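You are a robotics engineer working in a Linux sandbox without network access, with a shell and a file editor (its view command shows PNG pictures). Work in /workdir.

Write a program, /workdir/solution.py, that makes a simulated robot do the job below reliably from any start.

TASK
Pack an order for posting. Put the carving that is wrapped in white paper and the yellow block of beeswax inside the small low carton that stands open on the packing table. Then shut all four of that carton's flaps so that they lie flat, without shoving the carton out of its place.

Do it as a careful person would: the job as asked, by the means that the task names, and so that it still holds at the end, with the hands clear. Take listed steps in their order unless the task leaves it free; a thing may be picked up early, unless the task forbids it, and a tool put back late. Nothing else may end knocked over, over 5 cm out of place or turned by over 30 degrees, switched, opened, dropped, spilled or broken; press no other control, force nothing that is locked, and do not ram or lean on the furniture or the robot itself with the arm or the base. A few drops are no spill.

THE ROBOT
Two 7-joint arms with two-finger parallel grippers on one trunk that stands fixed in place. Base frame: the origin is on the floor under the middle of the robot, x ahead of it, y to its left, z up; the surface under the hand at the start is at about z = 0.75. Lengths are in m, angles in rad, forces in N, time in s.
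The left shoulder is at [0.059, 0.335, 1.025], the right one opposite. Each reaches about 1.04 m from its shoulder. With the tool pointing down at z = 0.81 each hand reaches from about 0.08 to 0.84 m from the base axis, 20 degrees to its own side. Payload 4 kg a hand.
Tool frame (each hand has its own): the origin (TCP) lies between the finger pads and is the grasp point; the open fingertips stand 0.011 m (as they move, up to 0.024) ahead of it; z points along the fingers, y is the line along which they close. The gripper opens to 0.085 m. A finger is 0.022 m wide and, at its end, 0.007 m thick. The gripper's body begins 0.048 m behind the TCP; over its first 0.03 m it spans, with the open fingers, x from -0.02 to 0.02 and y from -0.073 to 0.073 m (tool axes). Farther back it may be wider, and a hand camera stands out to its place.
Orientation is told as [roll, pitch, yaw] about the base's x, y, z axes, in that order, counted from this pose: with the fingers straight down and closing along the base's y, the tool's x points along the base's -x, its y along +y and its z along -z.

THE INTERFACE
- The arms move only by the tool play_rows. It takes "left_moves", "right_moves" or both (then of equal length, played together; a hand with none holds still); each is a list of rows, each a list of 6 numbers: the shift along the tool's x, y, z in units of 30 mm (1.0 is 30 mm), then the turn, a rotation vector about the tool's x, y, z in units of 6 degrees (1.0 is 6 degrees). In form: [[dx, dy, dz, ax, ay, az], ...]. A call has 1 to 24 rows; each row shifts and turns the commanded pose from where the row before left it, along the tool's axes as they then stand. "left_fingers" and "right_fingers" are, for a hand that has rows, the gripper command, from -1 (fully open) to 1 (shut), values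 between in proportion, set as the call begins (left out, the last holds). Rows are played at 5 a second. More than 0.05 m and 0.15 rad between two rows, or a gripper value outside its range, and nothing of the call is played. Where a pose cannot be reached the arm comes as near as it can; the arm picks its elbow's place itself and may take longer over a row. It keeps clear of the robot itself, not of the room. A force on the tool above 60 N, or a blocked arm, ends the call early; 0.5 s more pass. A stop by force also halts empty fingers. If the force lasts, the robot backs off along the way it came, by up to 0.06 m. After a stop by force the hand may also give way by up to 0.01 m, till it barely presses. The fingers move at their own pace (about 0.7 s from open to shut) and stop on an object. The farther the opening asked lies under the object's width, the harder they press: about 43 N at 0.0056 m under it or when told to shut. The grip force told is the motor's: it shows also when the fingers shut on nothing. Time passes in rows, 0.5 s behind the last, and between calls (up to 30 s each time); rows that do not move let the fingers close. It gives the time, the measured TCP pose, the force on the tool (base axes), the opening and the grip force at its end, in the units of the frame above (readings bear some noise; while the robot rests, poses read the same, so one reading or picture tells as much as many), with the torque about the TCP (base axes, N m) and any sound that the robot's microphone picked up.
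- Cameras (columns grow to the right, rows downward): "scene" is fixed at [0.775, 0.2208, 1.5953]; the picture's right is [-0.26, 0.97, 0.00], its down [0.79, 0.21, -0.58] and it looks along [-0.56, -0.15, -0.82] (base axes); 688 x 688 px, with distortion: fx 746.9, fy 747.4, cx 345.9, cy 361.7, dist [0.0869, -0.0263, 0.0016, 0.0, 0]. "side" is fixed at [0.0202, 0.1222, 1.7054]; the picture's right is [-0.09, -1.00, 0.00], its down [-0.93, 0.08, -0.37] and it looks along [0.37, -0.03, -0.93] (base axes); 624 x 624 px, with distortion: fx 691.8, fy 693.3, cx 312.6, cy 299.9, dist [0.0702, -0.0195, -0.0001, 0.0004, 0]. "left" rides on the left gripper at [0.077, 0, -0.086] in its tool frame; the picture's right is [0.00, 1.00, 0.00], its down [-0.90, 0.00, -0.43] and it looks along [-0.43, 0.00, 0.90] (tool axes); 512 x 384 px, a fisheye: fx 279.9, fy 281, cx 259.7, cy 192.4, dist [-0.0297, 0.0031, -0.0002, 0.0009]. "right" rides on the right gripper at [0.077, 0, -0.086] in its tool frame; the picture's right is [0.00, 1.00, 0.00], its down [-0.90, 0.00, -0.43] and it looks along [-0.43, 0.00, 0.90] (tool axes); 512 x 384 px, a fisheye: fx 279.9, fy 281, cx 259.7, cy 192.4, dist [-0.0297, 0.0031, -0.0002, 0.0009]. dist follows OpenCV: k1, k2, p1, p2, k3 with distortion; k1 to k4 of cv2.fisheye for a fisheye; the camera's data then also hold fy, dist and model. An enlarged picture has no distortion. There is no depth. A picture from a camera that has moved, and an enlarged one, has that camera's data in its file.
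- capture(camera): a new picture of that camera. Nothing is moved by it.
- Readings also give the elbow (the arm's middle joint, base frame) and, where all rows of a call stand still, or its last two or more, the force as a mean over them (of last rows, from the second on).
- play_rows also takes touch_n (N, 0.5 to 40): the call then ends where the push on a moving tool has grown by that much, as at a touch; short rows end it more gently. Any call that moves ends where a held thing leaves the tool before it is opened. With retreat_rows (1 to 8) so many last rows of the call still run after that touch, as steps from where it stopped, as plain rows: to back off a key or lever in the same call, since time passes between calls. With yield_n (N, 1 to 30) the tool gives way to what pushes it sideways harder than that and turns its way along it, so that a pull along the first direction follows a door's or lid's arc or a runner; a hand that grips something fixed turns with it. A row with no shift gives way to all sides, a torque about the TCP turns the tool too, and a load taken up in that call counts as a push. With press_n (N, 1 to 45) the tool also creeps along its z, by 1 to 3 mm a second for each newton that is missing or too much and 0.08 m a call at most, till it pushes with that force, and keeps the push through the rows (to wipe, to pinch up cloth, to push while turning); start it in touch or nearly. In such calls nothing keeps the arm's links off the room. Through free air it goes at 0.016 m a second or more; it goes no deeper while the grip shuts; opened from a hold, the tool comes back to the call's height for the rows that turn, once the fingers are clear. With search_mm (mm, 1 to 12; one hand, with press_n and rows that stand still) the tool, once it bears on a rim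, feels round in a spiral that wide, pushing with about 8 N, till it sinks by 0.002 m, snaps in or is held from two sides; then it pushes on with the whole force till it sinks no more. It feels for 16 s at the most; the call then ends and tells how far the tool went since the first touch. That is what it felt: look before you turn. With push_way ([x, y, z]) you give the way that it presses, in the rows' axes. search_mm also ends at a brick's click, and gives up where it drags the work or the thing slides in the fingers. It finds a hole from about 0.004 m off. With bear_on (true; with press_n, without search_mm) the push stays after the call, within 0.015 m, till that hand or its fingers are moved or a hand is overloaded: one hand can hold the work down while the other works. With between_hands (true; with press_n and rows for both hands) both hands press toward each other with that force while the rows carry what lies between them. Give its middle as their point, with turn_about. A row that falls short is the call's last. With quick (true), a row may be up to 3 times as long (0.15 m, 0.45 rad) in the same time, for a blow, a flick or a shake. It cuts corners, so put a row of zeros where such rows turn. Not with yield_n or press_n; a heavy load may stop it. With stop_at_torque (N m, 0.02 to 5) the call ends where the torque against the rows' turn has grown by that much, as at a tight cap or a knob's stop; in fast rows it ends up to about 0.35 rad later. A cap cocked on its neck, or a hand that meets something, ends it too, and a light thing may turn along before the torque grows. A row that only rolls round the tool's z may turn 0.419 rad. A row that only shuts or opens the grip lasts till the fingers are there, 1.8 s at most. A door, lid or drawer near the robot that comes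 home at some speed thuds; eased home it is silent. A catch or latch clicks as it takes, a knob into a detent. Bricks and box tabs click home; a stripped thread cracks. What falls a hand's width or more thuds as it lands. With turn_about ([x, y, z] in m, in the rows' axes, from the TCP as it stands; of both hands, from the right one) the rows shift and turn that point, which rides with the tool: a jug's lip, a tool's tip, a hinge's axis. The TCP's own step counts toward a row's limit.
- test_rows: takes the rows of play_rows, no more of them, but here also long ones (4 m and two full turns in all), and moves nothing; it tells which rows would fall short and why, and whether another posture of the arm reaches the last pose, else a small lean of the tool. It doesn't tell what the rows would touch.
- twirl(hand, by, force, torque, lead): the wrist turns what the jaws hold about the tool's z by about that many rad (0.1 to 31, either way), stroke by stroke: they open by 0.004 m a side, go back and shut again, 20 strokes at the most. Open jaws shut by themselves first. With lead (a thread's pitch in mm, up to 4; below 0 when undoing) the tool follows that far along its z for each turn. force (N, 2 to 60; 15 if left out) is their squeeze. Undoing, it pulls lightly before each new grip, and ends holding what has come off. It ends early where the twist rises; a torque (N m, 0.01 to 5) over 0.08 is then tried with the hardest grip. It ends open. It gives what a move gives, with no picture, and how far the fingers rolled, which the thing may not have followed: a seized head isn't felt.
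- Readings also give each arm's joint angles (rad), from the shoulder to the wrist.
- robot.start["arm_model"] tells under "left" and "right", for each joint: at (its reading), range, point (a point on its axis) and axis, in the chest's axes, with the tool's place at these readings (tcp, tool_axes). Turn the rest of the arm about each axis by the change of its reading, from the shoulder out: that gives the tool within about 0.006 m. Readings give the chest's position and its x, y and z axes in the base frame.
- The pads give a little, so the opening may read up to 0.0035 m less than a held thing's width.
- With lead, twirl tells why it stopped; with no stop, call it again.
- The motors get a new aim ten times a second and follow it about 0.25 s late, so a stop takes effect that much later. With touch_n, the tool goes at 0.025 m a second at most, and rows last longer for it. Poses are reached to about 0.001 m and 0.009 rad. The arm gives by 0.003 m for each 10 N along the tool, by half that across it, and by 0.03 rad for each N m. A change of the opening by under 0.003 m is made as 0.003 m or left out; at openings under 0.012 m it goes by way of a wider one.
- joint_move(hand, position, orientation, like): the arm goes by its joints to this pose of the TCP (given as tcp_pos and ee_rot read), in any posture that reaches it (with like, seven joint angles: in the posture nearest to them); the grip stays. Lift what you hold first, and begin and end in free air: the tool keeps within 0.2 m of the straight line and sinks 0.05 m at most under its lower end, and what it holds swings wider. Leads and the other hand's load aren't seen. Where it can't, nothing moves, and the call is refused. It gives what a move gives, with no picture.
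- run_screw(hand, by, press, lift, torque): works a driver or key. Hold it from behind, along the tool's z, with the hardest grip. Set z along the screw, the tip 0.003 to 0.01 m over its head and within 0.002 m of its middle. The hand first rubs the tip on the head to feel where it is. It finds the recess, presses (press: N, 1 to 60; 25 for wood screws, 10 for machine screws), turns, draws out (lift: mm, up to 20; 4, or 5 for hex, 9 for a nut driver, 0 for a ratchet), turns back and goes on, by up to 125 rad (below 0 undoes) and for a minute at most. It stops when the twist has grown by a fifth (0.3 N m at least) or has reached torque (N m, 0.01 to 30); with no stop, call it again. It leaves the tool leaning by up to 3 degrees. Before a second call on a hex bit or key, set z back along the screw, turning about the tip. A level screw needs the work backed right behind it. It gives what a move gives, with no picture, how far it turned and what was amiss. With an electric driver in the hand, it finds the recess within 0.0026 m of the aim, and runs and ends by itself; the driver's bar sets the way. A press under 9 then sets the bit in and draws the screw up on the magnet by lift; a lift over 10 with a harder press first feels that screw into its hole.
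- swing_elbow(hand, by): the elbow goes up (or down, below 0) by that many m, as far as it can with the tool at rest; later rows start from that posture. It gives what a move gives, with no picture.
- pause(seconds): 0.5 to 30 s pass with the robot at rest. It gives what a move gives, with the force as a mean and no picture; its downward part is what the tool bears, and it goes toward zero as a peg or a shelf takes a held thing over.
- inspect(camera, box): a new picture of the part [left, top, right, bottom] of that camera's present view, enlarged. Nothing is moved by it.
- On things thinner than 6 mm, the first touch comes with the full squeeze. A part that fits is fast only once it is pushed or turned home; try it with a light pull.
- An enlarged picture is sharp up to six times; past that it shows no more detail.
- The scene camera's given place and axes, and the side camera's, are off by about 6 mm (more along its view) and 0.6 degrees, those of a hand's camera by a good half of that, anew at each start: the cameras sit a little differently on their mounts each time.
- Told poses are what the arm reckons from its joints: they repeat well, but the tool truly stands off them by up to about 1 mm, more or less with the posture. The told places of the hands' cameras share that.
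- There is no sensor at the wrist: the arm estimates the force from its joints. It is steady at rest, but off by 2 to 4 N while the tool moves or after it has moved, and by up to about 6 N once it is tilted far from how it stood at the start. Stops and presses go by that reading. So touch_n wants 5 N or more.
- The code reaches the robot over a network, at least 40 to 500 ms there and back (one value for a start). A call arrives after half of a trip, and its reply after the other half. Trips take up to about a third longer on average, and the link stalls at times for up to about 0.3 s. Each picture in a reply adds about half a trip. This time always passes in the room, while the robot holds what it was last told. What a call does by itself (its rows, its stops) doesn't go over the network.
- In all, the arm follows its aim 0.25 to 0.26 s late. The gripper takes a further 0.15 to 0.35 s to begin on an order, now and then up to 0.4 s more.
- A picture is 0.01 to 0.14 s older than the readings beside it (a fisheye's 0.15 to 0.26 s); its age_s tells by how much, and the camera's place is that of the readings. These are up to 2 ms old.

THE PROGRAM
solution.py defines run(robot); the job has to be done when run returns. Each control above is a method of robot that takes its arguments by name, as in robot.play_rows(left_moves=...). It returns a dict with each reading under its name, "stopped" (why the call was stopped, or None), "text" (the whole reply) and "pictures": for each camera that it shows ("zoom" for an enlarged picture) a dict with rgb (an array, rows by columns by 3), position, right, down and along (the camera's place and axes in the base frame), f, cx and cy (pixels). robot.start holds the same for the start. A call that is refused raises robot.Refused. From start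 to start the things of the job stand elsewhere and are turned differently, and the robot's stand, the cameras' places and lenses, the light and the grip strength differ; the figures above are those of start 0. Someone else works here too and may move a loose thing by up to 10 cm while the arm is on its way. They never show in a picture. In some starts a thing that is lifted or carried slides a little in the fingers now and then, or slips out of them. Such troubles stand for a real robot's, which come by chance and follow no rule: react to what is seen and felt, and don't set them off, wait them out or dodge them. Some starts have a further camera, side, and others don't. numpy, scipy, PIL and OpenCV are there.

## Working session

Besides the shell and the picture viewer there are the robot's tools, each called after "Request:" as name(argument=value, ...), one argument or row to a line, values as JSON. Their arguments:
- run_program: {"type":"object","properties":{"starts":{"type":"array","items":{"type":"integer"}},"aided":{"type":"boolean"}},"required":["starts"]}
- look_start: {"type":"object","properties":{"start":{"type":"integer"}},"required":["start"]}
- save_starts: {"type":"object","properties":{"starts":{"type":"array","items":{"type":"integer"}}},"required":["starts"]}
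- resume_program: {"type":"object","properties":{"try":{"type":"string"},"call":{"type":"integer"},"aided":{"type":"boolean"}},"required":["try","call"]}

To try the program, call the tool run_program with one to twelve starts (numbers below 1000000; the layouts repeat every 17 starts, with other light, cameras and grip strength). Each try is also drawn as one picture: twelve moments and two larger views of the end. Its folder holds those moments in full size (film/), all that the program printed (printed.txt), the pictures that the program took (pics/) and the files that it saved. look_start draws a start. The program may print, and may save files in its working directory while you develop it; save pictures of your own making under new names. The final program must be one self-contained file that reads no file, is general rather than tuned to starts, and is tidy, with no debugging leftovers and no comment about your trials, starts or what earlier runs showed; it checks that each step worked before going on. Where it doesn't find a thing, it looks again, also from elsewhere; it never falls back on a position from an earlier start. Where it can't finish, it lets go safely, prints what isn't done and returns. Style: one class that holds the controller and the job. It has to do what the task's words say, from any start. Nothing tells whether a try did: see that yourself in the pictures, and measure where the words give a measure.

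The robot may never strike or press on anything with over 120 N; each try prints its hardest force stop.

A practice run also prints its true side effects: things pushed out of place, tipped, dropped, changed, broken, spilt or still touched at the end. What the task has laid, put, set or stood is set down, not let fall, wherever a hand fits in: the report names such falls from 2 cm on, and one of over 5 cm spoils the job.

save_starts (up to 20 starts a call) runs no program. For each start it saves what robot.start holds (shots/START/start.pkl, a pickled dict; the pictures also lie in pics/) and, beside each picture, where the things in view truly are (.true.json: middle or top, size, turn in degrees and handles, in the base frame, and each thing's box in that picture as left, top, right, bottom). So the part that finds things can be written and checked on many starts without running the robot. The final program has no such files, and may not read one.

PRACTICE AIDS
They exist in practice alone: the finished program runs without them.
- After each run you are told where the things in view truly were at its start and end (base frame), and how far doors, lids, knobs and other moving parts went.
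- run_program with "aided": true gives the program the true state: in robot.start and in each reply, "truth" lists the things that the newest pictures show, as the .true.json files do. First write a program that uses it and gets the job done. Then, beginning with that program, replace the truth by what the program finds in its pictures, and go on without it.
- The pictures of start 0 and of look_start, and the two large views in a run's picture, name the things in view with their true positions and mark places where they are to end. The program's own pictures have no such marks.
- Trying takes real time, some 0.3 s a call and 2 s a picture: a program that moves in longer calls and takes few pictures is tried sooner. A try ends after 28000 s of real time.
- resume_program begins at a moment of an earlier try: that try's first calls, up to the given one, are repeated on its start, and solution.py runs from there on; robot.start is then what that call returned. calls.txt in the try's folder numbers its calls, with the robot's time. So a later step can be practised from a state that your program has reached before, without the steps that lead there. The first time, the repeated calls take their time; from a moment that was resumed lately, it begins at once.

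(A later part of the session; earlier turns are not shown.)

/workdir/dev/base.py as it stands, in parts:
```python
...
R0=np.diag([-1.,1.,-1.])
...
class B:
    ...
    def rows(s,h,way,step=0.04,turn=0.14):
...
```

View /workdir/dev/t2.png

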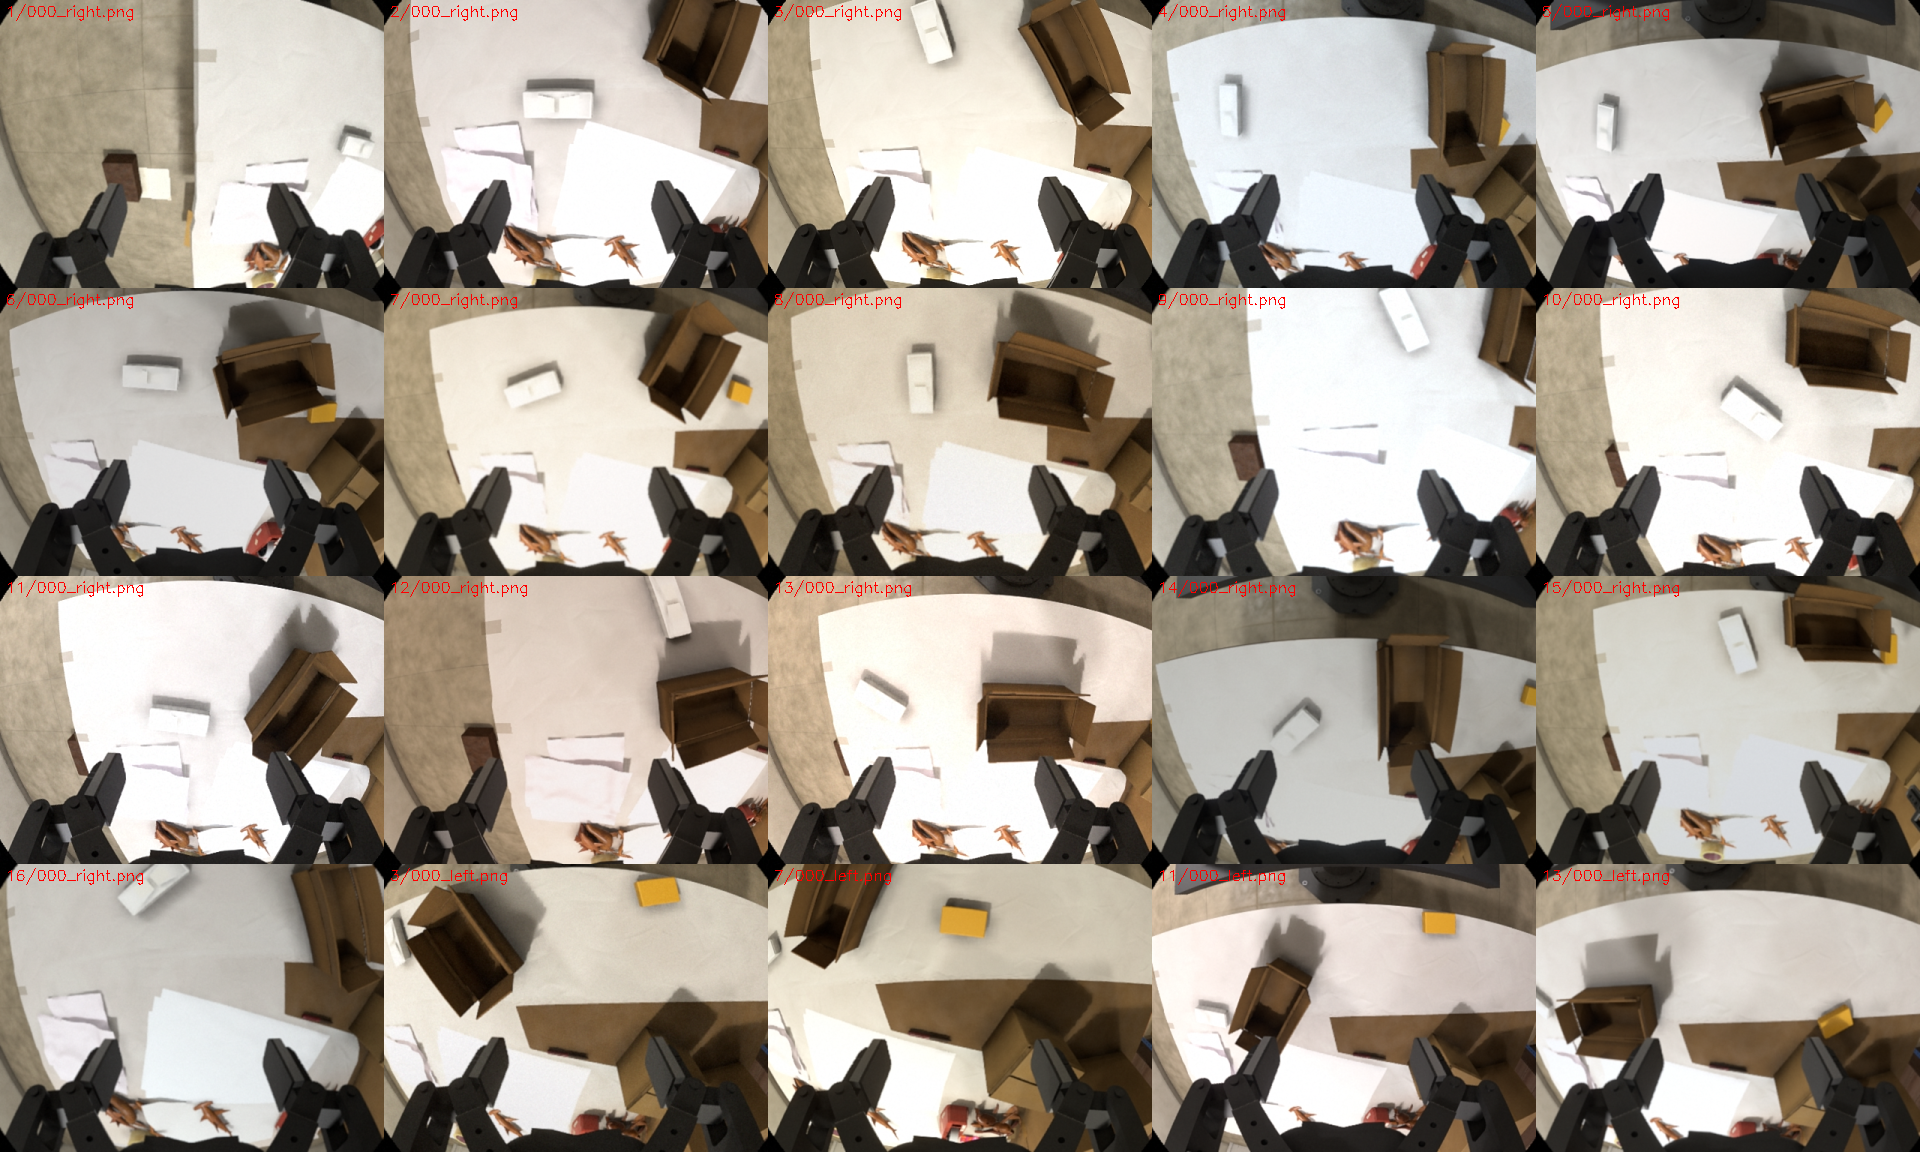

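```bash
cd /workdir; python3 -c "
import pickle
for i in range(17):
    s=pickle.load(open(f'shots/{i}/start.pkl','rb'))
    print(i,s['left_joint angles'],s['left_elbow'],s['right_joint angles'],s['right_elbow'],{k:(p['rgb'].shape[:2],p['f']) for k,p in s['pictures'].items()})
"; cat runs/003_start0/pics/001_zoom.json
```

```text
0 [-0.143, 0.305, -0.417, 1.487, 0.124, 1.375, 2.861] [0.1819, 0.3531, 1.427] [0.143, 0.353, -0.529, 1.358, 0.176, 1.478, 2.478] [0.202, -0.316, 1.421] {'scene': ((688, 688), 746.9), 'right': ((384, 512), 279.9), 'left': ((384, 512), 279.9), 'side': ((624, 624), 691.8)}
1 [0.627, 0.534, 1.189, 1.484, -0.496, 1.457, -2.573] [0.243, 0.2092, 1.3841] [-0.159, 0.438, 0.613, 1.363, -0.251, 1.415, -2.377] [0.2391, -0.365, 1.404] {'scene': ((688, 688), 815.0), 'right': ((384, 512), 279.9), 'left': ((384, 512), 279.9), 'side': ((624, 624), 455.4)}
2 [0.091, 0.26, -0.459, 1.37, 0.115, 1.536, 2.601] [0.1659, 0.326, 1.4319] [-0.162, 0.49, -0.74, 1.381, 0.328, 1.395, 2.566] [0.251, -0.3689, 1.398] {'scene': ((688, 688), 947.2), 'right': ((384, 512), 279.9), 'left': ((384, 512), 279.9), 'side': ((624, 624), 850.5)}
3 [0.098, 0.328, -0.525, 1.454, 0.164, 1.405, 2.513] [0.1918, 0.3229, 1.424] [-0.6, 0.593, -1.368, 1.408, 0.579, 1.595, 2.428] [0.2438, -0.4679, 1.3768] {'scene': ((688, 688), 697.8), 'right': ((384, 512), 279.9), 'left': ((384, 512), 279.9), 'side': ((624, 624), 685.9)}
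4 [-0.609, 0.435, -1.464, 1.407, 0.436, 1.672, 2.344] [0.194, 0.4369, 1.4092] [-0.506, 0.391, -1.241, 1.538, 0.368, 1.477, 2.395] [0.191, -0.413, 1.4162] {'scene': ((688, 688), 583.2), 'right': ((384, 512), 279.9), 'left': ((384, 512), 279.9), 'side': ((624, 624), 690.1)}
5 [-0.213, 0.459, 0.562, 1.354, -0.243, 1.395, -2.372] [0.2437, 0.376, 1.401] [0.895, 0.396, 0.077, 1.21, -0.03, 1.536, 2.32] [0.166, -0.206, 1.413] {'scene': ((688, 688), 947.2), 'right': ((384, 512), 279.9), 'left': ((384, 512), 279.9), 'side': ((624, 624), 669.8)}
6 [-0.091, 0.346, -0.396, 1.527, 0.136, 1.297, 2.819] [0.1989, 0.349, 1.4219] [0.288, 0.374, -0.396, 1.243, 0.141, 1.552, 2.478] [0.206, -0.2932, 1.4181] {'scene': ((688, 688), 748.0), 'right': ((384, 512), 279.9), 'left': ((384, 512), 279.9), 'side': ((624, 624), 733.3)}
7 [-0.476, 0.567, -1.206, 1.396, 0.525, 1.527, 2.449] [0.2519, 0.44, 1.3831] [-0.442, 0.332, -1.131, 1.44, 0.298, 1.555, 2.468] [0.1749, -0.3949, 1.424] {'scene': ((688, 688), 748.3), 'right': ((384, 512), 279.9), 'left': ((384, 512), 279.9), 'side': ((624, 624), 850.5)}
8 [-0.101, 0.255, -0.634, 1.546, 0.154, 1.389, 2.597] [0.161, 0.347, 1.4331] [-0.304, 0.278, -0.883, 1.541, 0.215, 1.426, 2.55] [0.1631, -0.3699, 1.4309] {'scene': ((688, 688), 659.0), 'right': ((384, 512), 279.9), 'left': ((384, 512), 279.9), 'side': ((624, 624), 659.1)}
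9 [0.195, 0.328, -0.452, 1.239, 0.14, 1.602, 2.522] [0.192, 0.3102, 1.4239] [0.422, 0.506, 1.044, 1.37, -0.435, 1.504, -2.55] [0.254, -0.252, 1.3901] {'scene': ((688, 688), 576.9), 'right': ((384, 512), 279.9), 'left': ((384, 512), 279.9), 'side': ((624, 624), 750.3)}
10 [0.243, 0.363, -0.436, 1.276, 0.15, 1.536, 2.482] [0.204, 0.301, 1.419] [-0.791, 0.555, -1.407, 1.564, 0.55, 1.487, 2.501] [0.2049, -0.491, 1.3861] {'scene': ((688, 688), 947.2), 'right': ((384, 512), 279.9), 'left': ((384, 512), 279.9), 'side': ((624, 624), 570.4)}
11 [0.836, 0.264, 0.143, 1.26, -0.04, 1.62, 2.442] [0.138, 0.252, 1.4309] [2.131, -0.642, 1.435, 1.635, 0.637, 1.599, 2.433] [0.2009, -0.5329, 1.3649] {'scene': ((688, 688), 815.7), 'right': ((384, 512), 279.9), 'left': ((384, 512), 279.9), 'side': ((624, 624), 616.4)}
12 [0.552, 0.391, -0.38, 1.403, 0.145, 1.375, 2.208] [0.198, 0.252, 1.4151] [0.295, 0.553, 0.951, 1.368, -0.449, 1.442, -2.501] [0.2781, -0.2721, 1.3798] {'scene': ((688, 688), 689.9), 'right': ((384, 512), 279.9), 'left': ((384, 512), 279.9), 'side': ((624, 624), 794.9)}
13 [0.105, 0.36, -0.574, 1.405, 0.194, 1.433, 2.464] [0.2051, 0.321, 1.4199] [-0.672, 0.538, -1.356, 1.415, 0.524, 1.593, 2.506] [0.2179, -0.4689, 1.389] {'scene': ((688, 688), 648.7), 'right': ((384, 512), 279.9), 'left': ((384, 512), 279.9), 'side': ((624, 624), 632.8)}
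14 [0.0, 0.133, -0.365, 1.489, 0.047, 1.529, 2.779] [0.1138, 0.3358, 1.442] [0.578, 0.278, -0.201, 1.487, 0.058, 1.381, 2.358] [0.159, -0.2722, 1.4302] {'scene': ((688, 688), 676.7), 'right': ((384, 512), 279.9), 'left': ((384, 512), 279.9), 'side': ((624, 624), 566.7)}
15 [0.494, 0.742, -0.326, 0.742, 0.22, 1.681, 2.426] [0.3111, 0.201, 1.3361] [2.108, -0.578, 1.407, 1.487, 0.578, 1.728, 2.512] [0.185, -0.5172, 1.3809] {'scene': ((688, 688), 800.1), 'right': ((384, 512), 279.9), 'left': ((384, 512), 279.9), 'side': ((624, 624), 674.0)}
16 [-0.058, 0.218, -0.548, 1.496, 0.113, 1.457, 2.648] [0.147, 0.3409, 1.4359] [-0.361, 0.506, -0.969, 1.44, 0.417, 1.41, 2.529] [0.2439, -0.4081, 1.3948] {'scene': ((688, 688), 757.2), 'right': ((384, 512), 279.9), 'left': ((384, 512), 279.9), 'side': ((624, 624), 672.4)}
{"position": [0.775, 0.2208, 1.5953], "right": [-0.2556, 0.9668, 0.0], "down": [0.7882, 0.2084, -0.579], "along": [-0.5598, -0.148, -0.8153], "f": 1911.6, "cx": 498.5, "cy": 32.4, "age_s": 0.132}
```

```bash
cd /workdir; cat > dev/aided.py <<'E'
import pickle
import numpy as np
from scipy.spatial.transform import Rotation as Rot
UP=np.array([0,0,1.]); R0=np.diag([-1.,1.,-1.]); SIDE={'left':1,'right':-1}
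def wrap(a,per=2*np.pi): return (a+per/2)%per-per/2
def unit(a): return np.array([np.cos(a),np.sin(a),0.])
def rotv(v): return Rot.from_rotvec(v).as_matrix()
def axes(yaw,lean): return rotv(lean)@rotv(yaw*UP)@R0
def lean_to(z):
    c=np.cross(-UP,z); n=np.linalg.norm(c)
    return c/max(n,1e-9)*np.arctan2(n,-z[2])
NAMES={'wax':'beeswax block','parcel':'carving wrapped in paper','carton':'flat table carton'}
class A:
    def __init__(s,robot):
        s.r=robot; s.last=robot.start; s.truth={}; s.log=[]; s.note(robot.start,'start')
        s.aim={h:s.pose(h) for h in SIDE}
    def note(s,o,tag=None):
        if 'left_tcp_pos' in o: s.last=o
        for t in o.get('truth') or []: s.truth[t['name']+('_top' if 'top' in t else '')]=t
        for c,p in o.get('pictures',{}).items():
            s.log.append(dict(tag=tag,cam=c,pic=p,truth=dict(s.truth),seen=[t['name'] for t in o.get('truth') or []],read={k:v for k,v in s.last.items() if k not in('pictures','truth','text','arm_model')}))
        return o
    def pose(s,h):
        R=Rot.from_euler('xyz',s.last[h+'_ee_rot']).as_matrix()@R0
        lean=lean_to(R[:,2]); F=rotv(-lean)@R@R0
        return np.array(s.last[h+'_tcp_pos']),np.arctan2(F[1,0],F[0,0]),lean
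    def shoulder(s,h): return np.array([0.06,0.33*SIDE[h],1.025])
    def azim(s,h,p): d=p-s.shoulder(h); return np.arctan2(d[1],d[0])
    def wrist_turn(s,h,p,yaw):
        p0,y0,_=s.pose(h)
        return wrap(s.last[h+'_joint angles'][6]-SIDE[h]*(yaw-y0-s.azim(h,p)+s.azim(h,p0)))
    def stretch(s,h,p): return np.linalg.norm(p+0.31*UP-s.shoulder(h))
    def go(s,h,way,fingers=None,step=0.04,touch=None):
        p,yaw,lean=s.aim[h]; rows=[]; q7=s.last[h+'_joint angles'][6]
        for w in way:
            q=np.array(w[0],float); l2=w[2] if len(w)>2 else np.zeros(3)
            dy=wrap(w[1]-yaw); n7=q7-SIDE[h]*(dy-s.azim(h,q)+s.azim(h,p))
            if abs(dy)>0.3 and abs(n7)>np.pi: dy+=SIDE[h]*2*np.pi*np.sign(n7); n7=wrap(n7)
            q7=n7
            n=max(1,int(np.ceil(max(np.linalg.norm(q-p)/step,(abs(dy)+np.linalg.norm(l2-lean))/0.14))))
            for i in range(n):
                Ra=axes(yaw+dy*i/n,lean+(l2-lean)*i/n); Rb=axes(yaw+dy*(i+1)/n,lean+(l2-lean)*(i+1)/n)
                rows.append(np.r_[Ra.T@(q-p)/n/0.03,Rot.from_matrix(Ra.T@Rb).as_rotvec()/np.radians(6)].tolist())
            p,yaw,lean=q,yaw+dy,l2
        for i in range(0,len(rows),24):
            a={h+'_moves':rows[i:i+24]}
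            if fingers is not None: a[h+'_fingers']=fingers
            if touch: a['touch_n']=touch
            o=s.note(s.r.play_rows(**a))
            if o['stopped']: print('  STOP',o['stopped']); break
        mp,my,ml=s.pose(h); e=mp-p; ea=wrap(my-yaw); el=ml-lean
        extra=[l for l in o['text'].split('\n') if not l.startswith(('t:','left_','right_','chest','left joints','right joints'))]
        if extra: print('  TEXT',extra)
        bad=o['stopped'] or np.linalg.norm(e)>0.003 or abs(ea)+np.linalg.norm(el)>0.025
        if bad: print('  OFF',h,np.round(p,3),np.round(e*1000,1),round(ea,3),np.round(el,3),o[h+'_joint angles'])
        s.errs.append(np.r_[e*1000,ea*1000,el[:2]*1000]) if not bad else None
        k=1 if bad else 0.4
        s.aim[h]=(p+k*e,yaw+k*ea,lean+k*el)
        return o
    errs=[]
    def grip(s,h,f):
        o=s.note(s.r.play_rows(**{h+'_moves':[[0]*6],h+'_fingers':f})); return o
    def cap(s,c,tag):
        s.note(s.r.capture(camera=c),tag)
        print('%5.1f %-12s'%(s.last['t'],tag),c,[(s.truth[n]['centre'],s.truth[n]['yaw'],s.truth[n]['tilt']) for n in NAMES.values()],[s.truth.get('flat table carton %s flap'%k,{}).get('now') for k in('first short','second short','front long','back long')],(s.last[c+'_tcp_pos'],s.last[c+'_width'],s.last[c+'_joint angles'][6]) if c in SIDE else '')
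    def where(s,k):
        t=s.truth[NAMES[k]]; return np.array(t['centre'][:2]+[0.]),np.radians(t['yaw'])
    def best(s,h,p,yaws): return min(yaws,key=lambda y:abs(s.wrist_turn(h,p,y)))
    def view(s,h,p,yaw,z=1.0):
        w=p+(z+0.31)*UP; d=w-s.shoulder(h); r=np.sqrt(0.70**2-d[2]**2)
        if np.hypot(*d[:2])>r: w[:2]=s.shoulder(h)[:2]+d[:2]*r/np.hypot(*d[:2])
        zt=p+0.83*UP-w; zt/=np.linalg.norm(zt)
        return w+0.31*zt,yaw,lean_to(zt)
    def park(s,h): s.go(h,[(np.array([0.36,0.48*SIDE[h],1.08]),np.pi+0.4*SIDE[h])])
    def calib(s,h):
        c,a=s.where('carton'); az=s.azim(h,c)
        for k in(-1,1):
            s.go(h,[s.view(h,c,az+np.pi+k*np.pi/2)],fingers=-1); s.cap(h,'calib')
    def pick(s,h,k,z):
        for _ in range(3):
            p,a=s.where(k); y=s.best(h,p,[a,a+np.pi])
            s.go(h,[s.view(h,p,y,0.95)],fingers=-1); s.cap(h,'hover_'+k)
            if np.linalg.norm(s.where(k)[0]-p)>0.005: print('  MOVED'); continue
            s.go(h,[(p+0.92*UP,y),(p+0.83*UP,y)],fingers=-0.75); s.cap(h,'near_'+k)
            if np.linalg.norm(s.where(k)[0]-p)>0.005: print('  MOVED'); s.go(h,[(p+0.93*UP,y)]); continue
            s.go(h,[(p+z*UP,y)],touch=8); s.grip(h,1); s.cap(h,'grip_'+k)
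            s.go(h,[(p+0.93*UP,y)]); s.cap(h,'lift_'+k)
            return
    def job(s):
        for h in SIDE:
            s.go(h,[(np.array([0.50,0.25*SIDE[h],1.10]),np.pi)]); s.cap(h,'survey'); s.park(h)
        s.cap('scene','parked')
        c,a=s.where('carton')
        h='left' if s.stretch('left',c+0.93*UP)<0.73 else 'right'
        s.calib(h); s.pick(h,'wax',0.787)
        c,a=s.where('carton'); u=unit(a)
        if u@(c-s.shoulder(h))>0: u=-u
        y=s.best(h,c,[a+np.pi/2,a-np.pi/2]); q=c+0.027*u
        s.go(h,[(q+0.93*UP,y)]); s.cap(h,'over_wax')
        s.go(h,[(q+0.875*UP,y)]); s.cap(h,'mouth_wax')
        s.go(h,[(q+0.791*UP,y)],touch=8); s.grip(h,-0.35)
        s.go(h,[(q+0.84*UP,y)]); s.grip(h,1)
        s.go(h,[(c-0.014*u+0.84*UP,y),(c-0.014*u+0.793*UP,y)],step=0.015)
        s.go(h,[(c+0.031*u+0.793*UP,y)],step=0.005)
        s.go(h,[(c+0.02*u+0.80*UP,y),(c+0.02*u+0.93*UP,y),s.view(h,c,y)],fingers=1); s.cap(h,'in_wax')
        if h=='left': s.park(h); h='right'; s.calib(h)
        s.pick(h,'parcel',0.794)
        c,a=s.where('carton'); y=s.best(h,c,[a,a+np.pi]); q=c-0.025*u
        s.go(h,[(q+0.935*UP,y)]); s.cap(h,'over_parcel')
        s.go(h,[(q+0.875*UP,y)]); s.cap(h,'mouth_parcel')
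        s.go(h,[(q+0.807*UP,y)],touch=8); s.grip(h,-0.3)
        s.go(h,[(q+0.93*UP,y),s.view(h,c,y)]); s.cap(h,'in_parcel')
        s.grip(h,1)
        v=np.cross(UP,u)
        for d,half,hz,b0 in ((u,0.095,0.818,125),(-u,0.095,0.818,125),(v,0.05,0.823,160),(-v,0.05,0.823,160)):
            c,a=s.where('carton')
            th=0.011 if half>0.07 else 0.007
            def at(o,z): return (c+(half+o+th)*d+(hz+z+0.024)*UP,y)
            arc=[at(-0.049*np.cos(b)+0.002,0.049*np.sin(b)-0.014) for b in np.radians(np.arange(b0,89,-10))]
            arc+=[at(-0.036*np.cos(b)+0.002*np.sin(b),0.036*np.sin(b)+0.002*np.cos(b)) for b in np.radians(np.arange(80,9,-10))]
            b=np.radians(b0); o=-0.049*np.cos(b)+0.01
            s.go(h,[at(o,0.07),at(o,0.049*np.sin(b)-0.018)])
            s.go(h,arc,step=0.012)
            o=s.go(h,[at(-0.036,-0.005)],touch=8,step=0.004); print('   press',o[h+'_tcp_pos'][2]-0.024-hz,o[h+'_force'])
            s.go(h,[at(-0.036,0.07)])
            if d@u<-0.5 or d@v<-0.5: s.go(h,[s.view(h,c,y)]); s.cap(h,'flaps')
        s.park(h); s.cap('scene','end')
        print('err rms',np.sqrt(np.mean(np.square(s.errs),0)).round(2))
def run(robot):
    a=A(robot)
    try: a.job()
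    finally: pickle.dump(a.log,open('log.pkl','wb'))
E
cp dev/aided.py solution.py
```

```text
(no output)
```

Request:
run_program(
  starts=[1],
  aided=true,
)

```text
start 1: the program ran to its end; ended at 159 s after 77 calls; force stops 0; side effects: wrapped carving was dropped, not set down; wax was dropped, not set down; carving wrapped in paper was let fall 13 cm into its place; beeswax block was let fall 8 cm into its place; picture: runs/005_start1/film.png
truly, at the start (base frame, m): carving wrapped in paper middle [0.57, -0.169, 0.766], turned 82.0 degrees; flat table carton top [0.427, 0.085, 0.753], turned -13.0 degrees; beeswax block middle [0.434, 0.475, 0.762], turned -44.0 degrees; flat table carton first short flap middle [0.326, 0.108, 0.841], turned to 110.0 degrees (shut 0.0, open 110.0); flat table carton second short flap middle [0.528, 0.062, 0.841], turned to 110.0 degrees (shut 0.0, open 110.0); flat table carton front long flap middle [0.414, 0.028, 0.846], turned to 110.0 degrees (shut 0.0, open 110.0); flat table carton back long flap middle [0.44, 0.142, 0.846], turned to 110.0 degrees (shut 0.0, open 110.0); tall table carton back long flap middle [0.663, 0.391, 0.899], turned to -0.0 degrees (shut 0.0, open 110.0); tall table carton first short flap middle [0.67, 0.337, 0.894], turned to -0.0 degrees (shut 0.0, open 110.0); tall table carton front long flap middle [0.719, 0.361, 0.899], turned to -0.0 degrees (shut 0.0, open 110.0); tall table carton second short flap middle [0.712, 0.415, 0.894], turned to -0.0 degrees (shut 0.0, open 110.0); tall table carton middle [0.691, 0.376, 0.821], turned 61.0 degrees; dark red pen middle [0.677, 0.163, 0.757], turned 78.0 degrees; flat table carton middle [0.427, 0.085, 0.783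], turned -13.0 degrees; pale pink wrapping sheet middle [0.754, -0.411, 0.764], its own corners [[0.819, -0.535, 0.764], [0.845, -0.307, 0.776], [0.688, -0.288, 0.781], [0.663, -0.515, 0.75]], 100% lying open; pale pink wrapping sheet middle [0.732, -0.38, 0.755], its own corners [[0.853, -0.449, 0.751], [0.843, -0.293, 0.763], [0.612, -0.311, 0.758], [0.622, -0.465, 0.756]], 100% lying open
truly, at the end (base frame, m): carving wrapped in paper middle [0.527, -0.084, 0.766], turned 48.0 degrees; flat table carton top [0.427, 0.085, 0.753], turned -13.0 degrees; beeswax block middle [0.432, 0.471, 0.762], turned -51.0 degrees; flat table carton first short flap middle [0.357, 0.1, 0.818], turned to -0.0 degrees (shut 0.0, open 110.0); flat table carton second short flap middle [0.496, 0.069, 0.818], turned to -0.0 degrees (shut 0.0, open 110.0); flat table carton front long flap middle [0.421, 0.059, 0.823], turned to -0.0 degrees (shut 0.0, open 110.0); flat table carton back long flap middle [0.432, 0.11, 0.823], turned to -0.0 degrees (shut 0.0, open 110.0); tall table carton back long flap middle [0.663, 0.391, 0.899], turned to -0.0 degrees (shut 0.0, open 110.0); tall table carton first short flap middle [0.67, 0.337, 0.894], turned to -0.0 degrees (shut 0.0, open 110.0); tall table carton second short flap middle [0.712, 0.415, 0.894], turned to -0.0 degrees (shut 0.0, open 110.0); tall table carton front long flap middle [0.719, 0.361, 0.899], turned to -0.0 degrees (shut 0.0, open 110.0); tall table carton middle [0.691, 0.376, 0.821], turned 61.0 degrees
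truly, parts that move: flat table carton first short flap turns from 0 (shut) to 110 (open) degrees: 110 at the start, -0 to 110 on the way, -0 at the end; flat table carton second short flap turns from 0 (shut) to 110 (open) degrees: 110 at the start, -0 to 110 on the way, -0 at the end; flat table carton front long flap turns from 0 (shut) to 110 (open) degrees: 110 at the start, -0 to 138.7 on the way, -0 at the end; flat table carton back long flap turns from 0 (shut) to 110 (open) degrees: 110 at the start, -0 to 138.4 on the way, -0 at the end; tall table carton back long flap turns from 0 (shut) to 110 (open) degrees: -0 at the start, -0 to -0 on the way, -0 at the end; tall table carton first short flap turns from 0 (shut) to 110 (open) degrees: -0 at the start, -0 to -0 on the way, -0 at the end; tall table carton front long flap turns from 0 (shut) to 110 (open) degrees: -0 at the start, -0 to -0 on the way, -0 at the end; tall table carton second short flap turns from 0 (shut) to 110 (open) degrees: -0 at the start, -0 to -0 on the way, -0 at the end
 the tool got"]
  OFF right [0.359 0.1   0.837] [-0.2  0.2  7.2] 0.0 [ 0.001 -0.     0.   ] [0.782, 0.733, -0.304, 1.51, 0.25, 0.935, -1.388]
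   press 0.0021999999999999797 [-1.9, -0.7, 2.3]
  STOP stopped in row 4 (right hand): the force on the tool changed by as much as was asked; the commanded pose now lies on the row's line, as far along as the tool got
  TEXT ['heard: thud', "stopped in row 4 (right hand): the force on the tool changed by as much as was asked; the commanded pose now lies on the row's line, as far along as the tool got"]
  OFF right [0.496 0.068 0.837] [-0.3 -0.4  7.2] 0.0 [ 0.001 -0.     0.   ] [0.602, 0.866, -0.274, 1.222, 0.234, 1.084, -1.121]
   press 0.0021999999999999797 [-1.0, -0.6, 0.5]
131.8 flaps        right [([0.432, 0.471, 0.762], -51.0, 0), ([0.527, -0.084, 0.766], 48.0, 0), ([0.427, 0.084, 0.783], -13.0, 0)] [-0.0, -0.0, 138.7, 138.4] ([0.4281, 0.0842, 0.9996], 0.0, -1.19)
  STOP stopped in row 4 (right hand): the force on the tool changed by as much as was asked; the commanded pose now lies on the row's line, as far along as the tool got
  TEXT ['heard: thud', "stopped in row 4 (right hand): the force on the tool changed by as much as was asked; the commanded pose now lies on the row's line, as far along as the tool got"]
  OFF right [0.422 0.064 0.842] [ 0.6 -0.1  7.1] -0.004 [ 0. -0.  0.] [0.674, 0.745, -0.258, 1.456, 0.211, 0.97, -1.216]
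   press 0.0020999999999999908 [-1.2, -0.3, 1.2]
  STOP stopped in row 4 (right hand): the force on the tool changed by as much as was asked; the commanded pose now lies on the row's line, as far along as the tool got
  TEXT ['heard: thud', "stopped in row 4 (right hand): the force on the tool changed by as much as was asked; the commanded pose now lies on the row's line, as far along as the tool got"]
  OFF right [0.432 0.105 0.842] [0.2 0.7 7.1] -0.002 [ 0.002 -0.003  0.   ] [0.735, 0.817, -0.244, 1.3, 0.206, 1.045, -1.237]
   press 0.0020999999999999908 [-1.0, -0.1, 0.4]
153.4 flaps        right [([0.432, 0.471, 0.762], -51.0, 0), ([0.527, -0.084, 0.766], 48.0, 0), ([0.427, 0.085, 0.783], -13.0, 0)] [-0.0, -0.0, -0.0, -0.0] ([0.4267, 0.0847, 1.0006], 0.0, -1.178)
  OFF right [ 0.36 -0.48  1.08] [2.2 1.2 1.8] 0.005 [-0.007 -0.003  0.   ] [-0.25, 0.056, 0.222, 1.688, -0.007, 1.395, 0.079]
158.5 end          scene [([0.432, 0.471, 0.762], -51.0, 0), ([0.527, -0.084, 0.766], 48.0, 0), ([0.427, 0.085, 0.783], -13.0, 0)] [-0.0, -0.0, -0.0, -0.0] 
err rms [0.46 0.49 0.75 3.23 3.08 1.96]
```

```bash
cd /workdir; head -32 runs/005_start1/printed.txt | cut -c1-330; ls runs/005_start1; head -40 runs/005_start1/calls.txt | tr '\n' ';'; cat > dev/show.py <<'E'
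import sys,pickle,cv2,numpy as np,re
out,n,w,pat=sys.argv[1],int(sys.argv[2]),int(sys.argv[3]),sys.argv[4]
ims=[]
for r in sys.argv[5:]:
    for i,e in enumerate(pickle.load(open(r+'/log.pkl','rb'))):
        if not re.search(pat,e['tag']+' '+e['cam']): continue
        im=e['pic']['rgb'][:,:,::-1]; im=cv2.resize(im,(w,w*3//4),interpolation=cv2.INTER_AREA)
        cv2.putText(im,f"{r.split('/')[-1]} {i} {e['tag']}",(5,16),0,0.5,(0,0,255),1); ims.append(im)
while len(ims)%n: ims.append(np.zeros_like(ims[0]))
cv2.imwrite(out,np.vstack([np.hstack(ims[k:k+n]) for k in range(0,len(ims),n)]))
E
python3 dev/show.py dev/t.png 4 400 'near|grip|lift|over' runs/005_start1
```

```text
  5.3 survey       left [([0.434, 0.475, 0.762], -44.0, 0), ([0.57, -0.169, 0.766], 82.0, 0), ([0.427, 0.085, 0.783], -13.0, 0)] [110.0, 110.0, 110.0, 110.0] ([0.4993, 0.2503, 1.1004], 0.0851, -0.045)
 14.3 survey       right [([0.434, 0.475, 0.762], -44.0, 0), ([0.57, -0.169, 0.766], 82.0, 0), ([0.427, 0.085, 0.783], -13.0, 0)] [110.0, 110.0, 110.0, 110.0] ([0.5003, -0.2498, 1.1003], 0.0851, -0.202)
 17.7 parked       scene [([0.434, 0.475, 0.762], -44.0, 0), ([0.57, -0.169, 0.766], 82.0, 0), ([0.427, 0.085, 0.783], -13.0, 0)] [110.0, 110.0, 110.0, 110.0] 
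 23.5 calib        left [([0.434, 0.475, 0.762], -44.0, 0), ([0.57, -0.169, 0.766], 82.0, 0), ([0.427, 0.085, 0.783], -13.0, 0)] [110.0, 110.0, 110.0, 110.0] ([0.4272, 0.0849, 1.001], 0.0851, 1.599)
 29.4 calib        left [([0.434, 0.475, 0.762], -44.0, 0), ([0.57, -0.169, 0.766], 82.0, 0), ([0.427, 0.085, 0.783], -13.0, 0)] [110.0, 110.0, 110.0, 110.0] ([0.4279, 0.0855, 1.0007], 0.0851, -1.285)
 34.0 hover_wax    left [([0.434, 0.475, 0.762], -44.0, 0), ([0.57, -0.169, 0.766], 82.0, 0), ([0.427, 0.085, 0.783], -13.0, 0)] [110.0, 110.0, 110.0, 110.0] ([0.4343, 0.4748, 0.9508], 0.0851, 1.075)
 36.2 near_wax     left [([0.434, 0.475, 0.762], -44.0, 0), ([0.57, -0.169, 0.766], 82.0, 0), ([0.427, 0.085, 0.783], -13.0, 0)] [110.0, 110.0, 110.0, 110.0] ([0.4338, 0.475, 0.83], 0.0743, 1.031)
 41.3 grip_wax     left [([0.434, 0.475, 0.763], -44.0, 0), ([0.57, -0.169, 0.766], 82.0, 0), ([0.427, 0.085, 0.783], -13.0, 0)] [110.0, 110.0, 110.0, 110.0] ([0.4342, 0.4742, 0.7879], 0.0499, 1.014)
  STOP stopped in row 4 (left hand): the held thing left the tool; the commanded pose is now the measured one
  TEXT ['stopped in row 4 (left hand): the held thing left the tool; the commanded pose is now the measured one']
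  OFF left [0.434 0.475 0.93 ] [-0.5 -0.5  0.7] -0.004 [ 0.001 -0.005  0.   ] [-0.504, 0.353, -0.173, 1.836, 0.072, 0.955, 1.073]
 43.4 lift_wax     left [([0.432, 0.471, 0.762], -51.0, 0), ([0.57, -0.169, 0.766], 82.0, 0), ([0.427, 0.085, 0.783], -13.0, 0)] [110.0, 110.0, 110.0, 110.0] ([0.4335, 0.4745, 0.9307], 0.0304, 1.073)
 47.3 over_wax     left [([0.432, 0.471, 0.762], -51.0, 0), ([0.57, -0.169, 0.766], 82.0, 0), ([0.427, 0.085, 0.783], -13.0, 0)] [110.0, 110.0, 110.0, 110.0] ([0.4005, 0.0919, 0.9297], 0.0, 0.932)
 49.8 mouth_wax    left [([0.432, 0.471, 0.762], -51.0, 0), ([0.57, -0.169, 0.766], 82.0, 0), ([0.427, 0.085, 0.783], -13.0, 0)] [110.0, 110.0, 110.0, 110.0] ([0.3998, 0.0898, 0.8758], 0.0, 0.881)
 67.5 in_wax       left [([0.432, 0.471, 0.762], -51.0, 0), ([0.57, -0.169, 0.766], 82.0, 0), ([0.427, 0.085, 0.783], -13.0, 0)] [110.0, 110.0, 110.0, 110.0] ([0.427, 0.085, 1.0], 0.0, 0.993)
 77.2 calib        right [([0.432, 0.471, 0.762], -51.0, 0), ([0.57, -0.169, 0.766], 82.0, 0), ([0.427, 0.085, 0.783], -13.0, 0)] [110.0, 110.0, 110.0, 110.0] ([0.4277, 0.0844, 1.0024], 0.0851, -1.662)
 83.9 calib        right [([0.432, 0.471, 0.762], -51.0, 0), ([0.57, -0.169, 0.766], 82.0, 0), ([0.427, 0.085, 0.783], -13.0, 0)] [110.0, 110.0, 110.0, 110.0] ([0.4267, 0.0852, 1.002], 0.0851, 1.173)
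 86.8 hover_parcel right [([0.432, 0.471, 0.762], -51.0, 0), ([0.57, -0.169, 0.766], 82.0, 0), ([0.427, 0.085, 0.783], -13.0, 0)] [110.0, 110.0, 110.0, 110.0] ([0.5704, -0.1692, 0.9505], 0.0851, 0.773)
 89.0 near_parcel  right [([0.432, 0.471, 0.762], -51.0, 0), ([0.57, -0.169, 0.766], 82.0, 0), ([0.427, 0.085, 0.783], -13.0, 0)] [110.0, 110.0, 110.0, 110.0] ([0.5706, -0.1686, 0.831], 0.0743, 0.689)
 94.0 grip_parcel  right [([0.432, 0.471, 0.762], -51.0, 0), ([0.569, -0.169, 0.766], 82.0, 0), ([0.427, 0.085, 0.783], -13.0, 0)] [110.0, 110.0, 110.0, 110.0] ([0.5699, -0.1686, 0.7947], 0.0499, 0.649)
 96.2 lift_parcel  right [([0.432, 0.471, 0.762], -51.0, 0), ([0.57, -0.169, 0.902], 82.0, 0), ([0.427, 0.085, 0.783], -13.0, 0)] [110.0, 110.0, 110.0, 110.0] ([0.5699, -0.1693, 0.9308], 0.0499, 0.759)
  STOP stopped in row 6 (right hand): the held thing left the tool; the commanded pose is now the measured one
  TEXT ['heard: thud', 'stopped in row 6 (right hand): the held thing left the tool; the commanded pose is now the measured one']
  OFF right [0.451 0.079 0.935] [  66.9 -140.3   -2.5] 0.932 [-0.003  0.     0.   ] [0.222, 0.689, -0.56, 1.349, 0.372, 1.21, -0.105]
 98.5 over_parcel  right [([0.432, 0.471, 0.762], -51.0, 0), ([0.527, -0.084, 0.766], 48.0, 0), ([0.427, 0.085, 0.783], -13.0, 0)] [110.0, 110.0, 110.0, 110.0] ([0.5183, -0.0609, 0.9325], 0.0288, -0.105)
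101.1 mouth_parcel right [([0.432, 0.471, 0.762], -51.0, 0), ([0.527, -0.084, 0.766], 48.0, 0), ([0.427, 0.085, 0.783], -13.0, 0)] [110.0, 110.0, 110.0, 110.0] ([0.4517, 0.0798, 0.8744], 0.0, -1.187)
109.0 in_parcel    right [([0.432, 0.471, 0.762], -51.0, 0), ([0.527, -0.084, 0.766], 48.0, 0), ([0.427, 0.084, 0.783], -13.0, 0)] [110.0, 110.0, 138.6, 138.3] ([0.4265, 0.0847, 1.0009], 0.0557, -1.19)
  STOP stopped in row 4 (right hand): the force on the tool changed by as much as was asked; the commanded pose now lies on the row's line, as far along as the tool got
  TEXT ['heard: thud', "stopped in row 4 (right hand): the force on the tool changed by as much as was asked; the commanded pose now lies on the row's line, as far along as the tool got"]
  OFF right [0.359 0.1   0.837] [-0.2  0.2  7.2] 0.0 [ 0.001 -0.     0.   ] [0.782, 0.733, -0.304, 1.51, 0.25, 0.935, -1.388]
   press 0.0021999999999999797 [-1.9, -0.7, 2.3]
  STOP stopped in row 4 (right hand): the force on the tool changed by as much as was asked; the commanded pose now lies on the row's line, as far along as the tool got
calls.txt
film
film.png
log.pkl
pics
printed.txt
solution.py
1 5.3 s play_rows;2 5.7 s capture;3 8.8 s play_rows;4 14.3 s play_rows;5 14.6 s capture;6 17.7 s play_rows;7 18.0 s capture;8 23.5 s play_rows;9 23.8 s capture;10 29.4 s play_rows;11 29.7 s capture;12 34.0 s play_rows;13 34.4 s capture;14 36.2 s play_rows;15 36.5 s capture;16 39.2 s play_rows;17 41.3 s play_rows;18 41.6 s capture;19 43.4 s play_rows;20 43.6 s capture;21 47.3 s play_rows;22 47.7 s capture;23 49.8 s play_rows;24 50.0 s capture;25 55.1 s play_rows;26 56.7 s play_rows;27 57.9 s play_rows;28 59.7 s play_rows;29 62.0 s play_rows;30 64.5 s play_rows;31 67.5 s play_rows;32 67.8 s capture;33 72.7 s play_rows;34 77.2 s play_rows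;35 77.6 s capture;36 83.9 s play_rows;37 84.2 s capture;38 86.8 s play_rows;39 87.1 s capture;40 89.0 s play_rows;
```

View /workdir/dev/t.png

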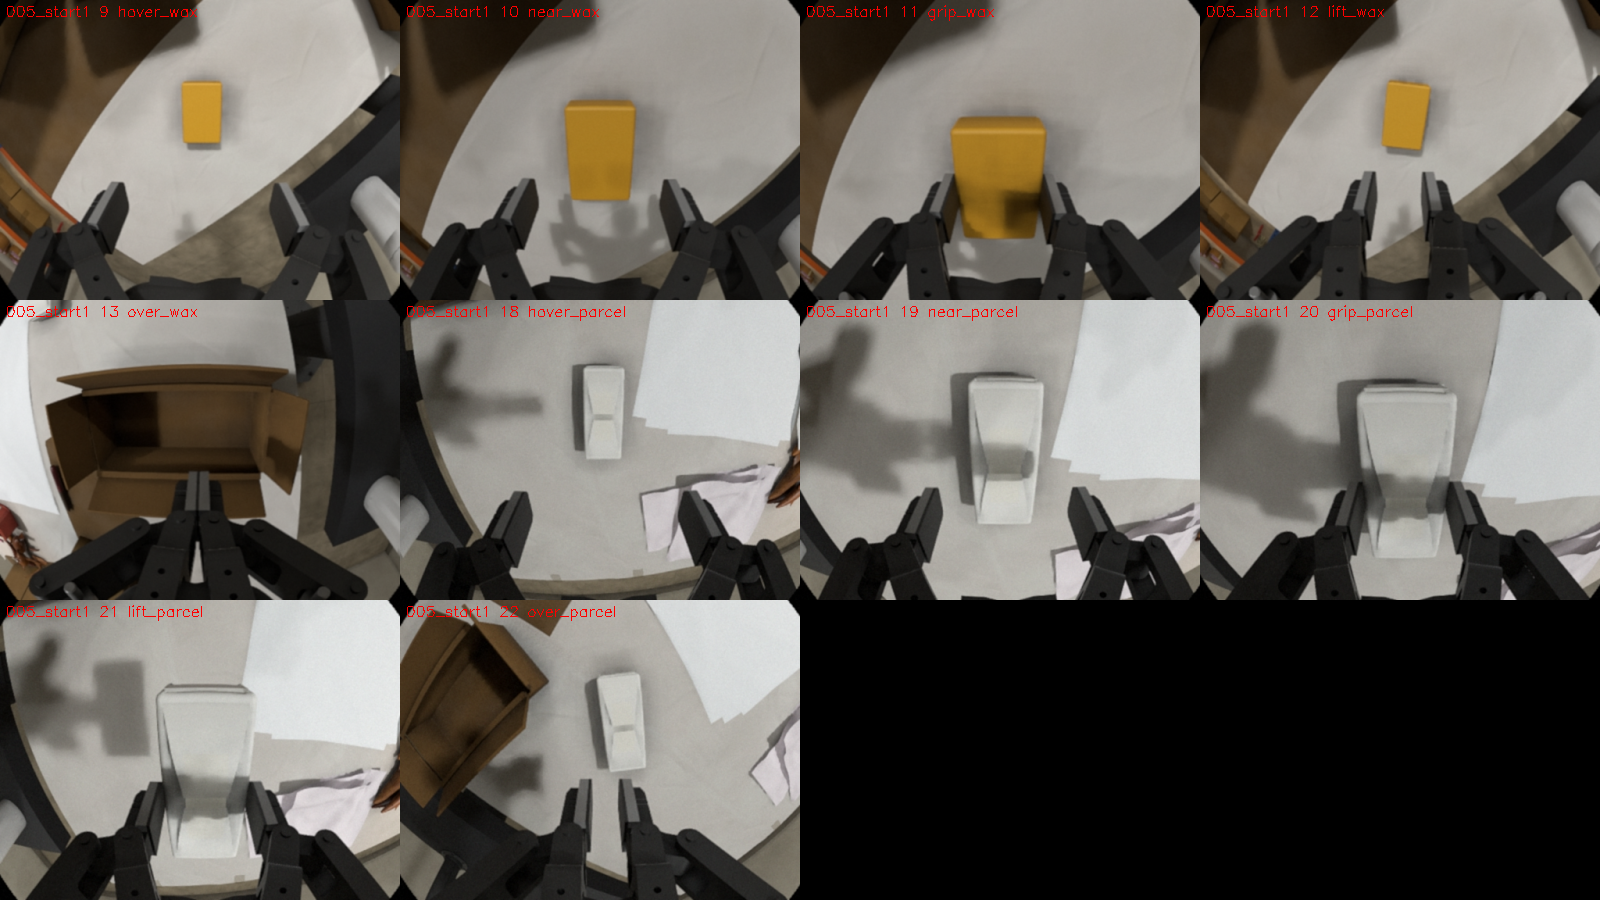

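```bash
cd /workdir; cat > solution.py <<'E'
exec(open('/workdir/dev/aided.py').read().split('def run(')[0])
def run(robot):
    s=A(robot)
    for h,k,z in (('left','wax',0.774),('right','parcel',0.776)):
        o='right' if h=='left' else 'left'
        s.park(o)
        for rep in range(2):
            for _ in range(3):
                p,a=s.where(k); y=s.best(h,p,[a,a+np.pi])
                s.go(h,[s.view(h,p,y,0.95)],fingers=-1); s.note(robot.capture(camera=h))
                if np.linalg.norm(s.where(k)[0]-p)>0.005: print('  MOVED at hover',p,s.where(k)); continue
                s.go(h,[(p+0.83*UP,y)],fingers=-1); s.note(robot.capture(camera=h))
                if np.linalg.norm(s.where(k)[0]-p)>0.005: print('  MOVED at near',p,s.where(k)); s.go(h,[(p+0.93*UP,y)]); continue
                break
            s.go(h,[(p+z*UP,y)]); s.grip(h,1)
            def rel(tag):
                s.note(robot.capture(camera=h),tag); t=s.truth[NAMES[k]]; q,yy,l=s.pose(h)
                print(k,tag,s.last['t'],np.round(axes(yy,l).T@(np.array(t['centre'])-q)*1000,1),'tilt',t['tilt'],s.last[h+'_width'],s.last[h+'_gripper_force'])
            rel('grip')
            d=np.array([0,-0.1*SIDE[h],0])
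            for tag,w in (('lift',p+0.93*UP),('carry',p+d+0.93*UP),('back',p+0.93*UP)):
                s.go(h,[(w,y)]); rel(tag)
            s.go(h,[(p+(z+0.025)*UP,y)]); s.go(h,[(p+z*UP,y)],touch=6); s.grip(h,-1); s.go(h,[(p+0.95*UP,y)]); s.note(robot.capture(camera=h))
E
```

```text
(no output)
```

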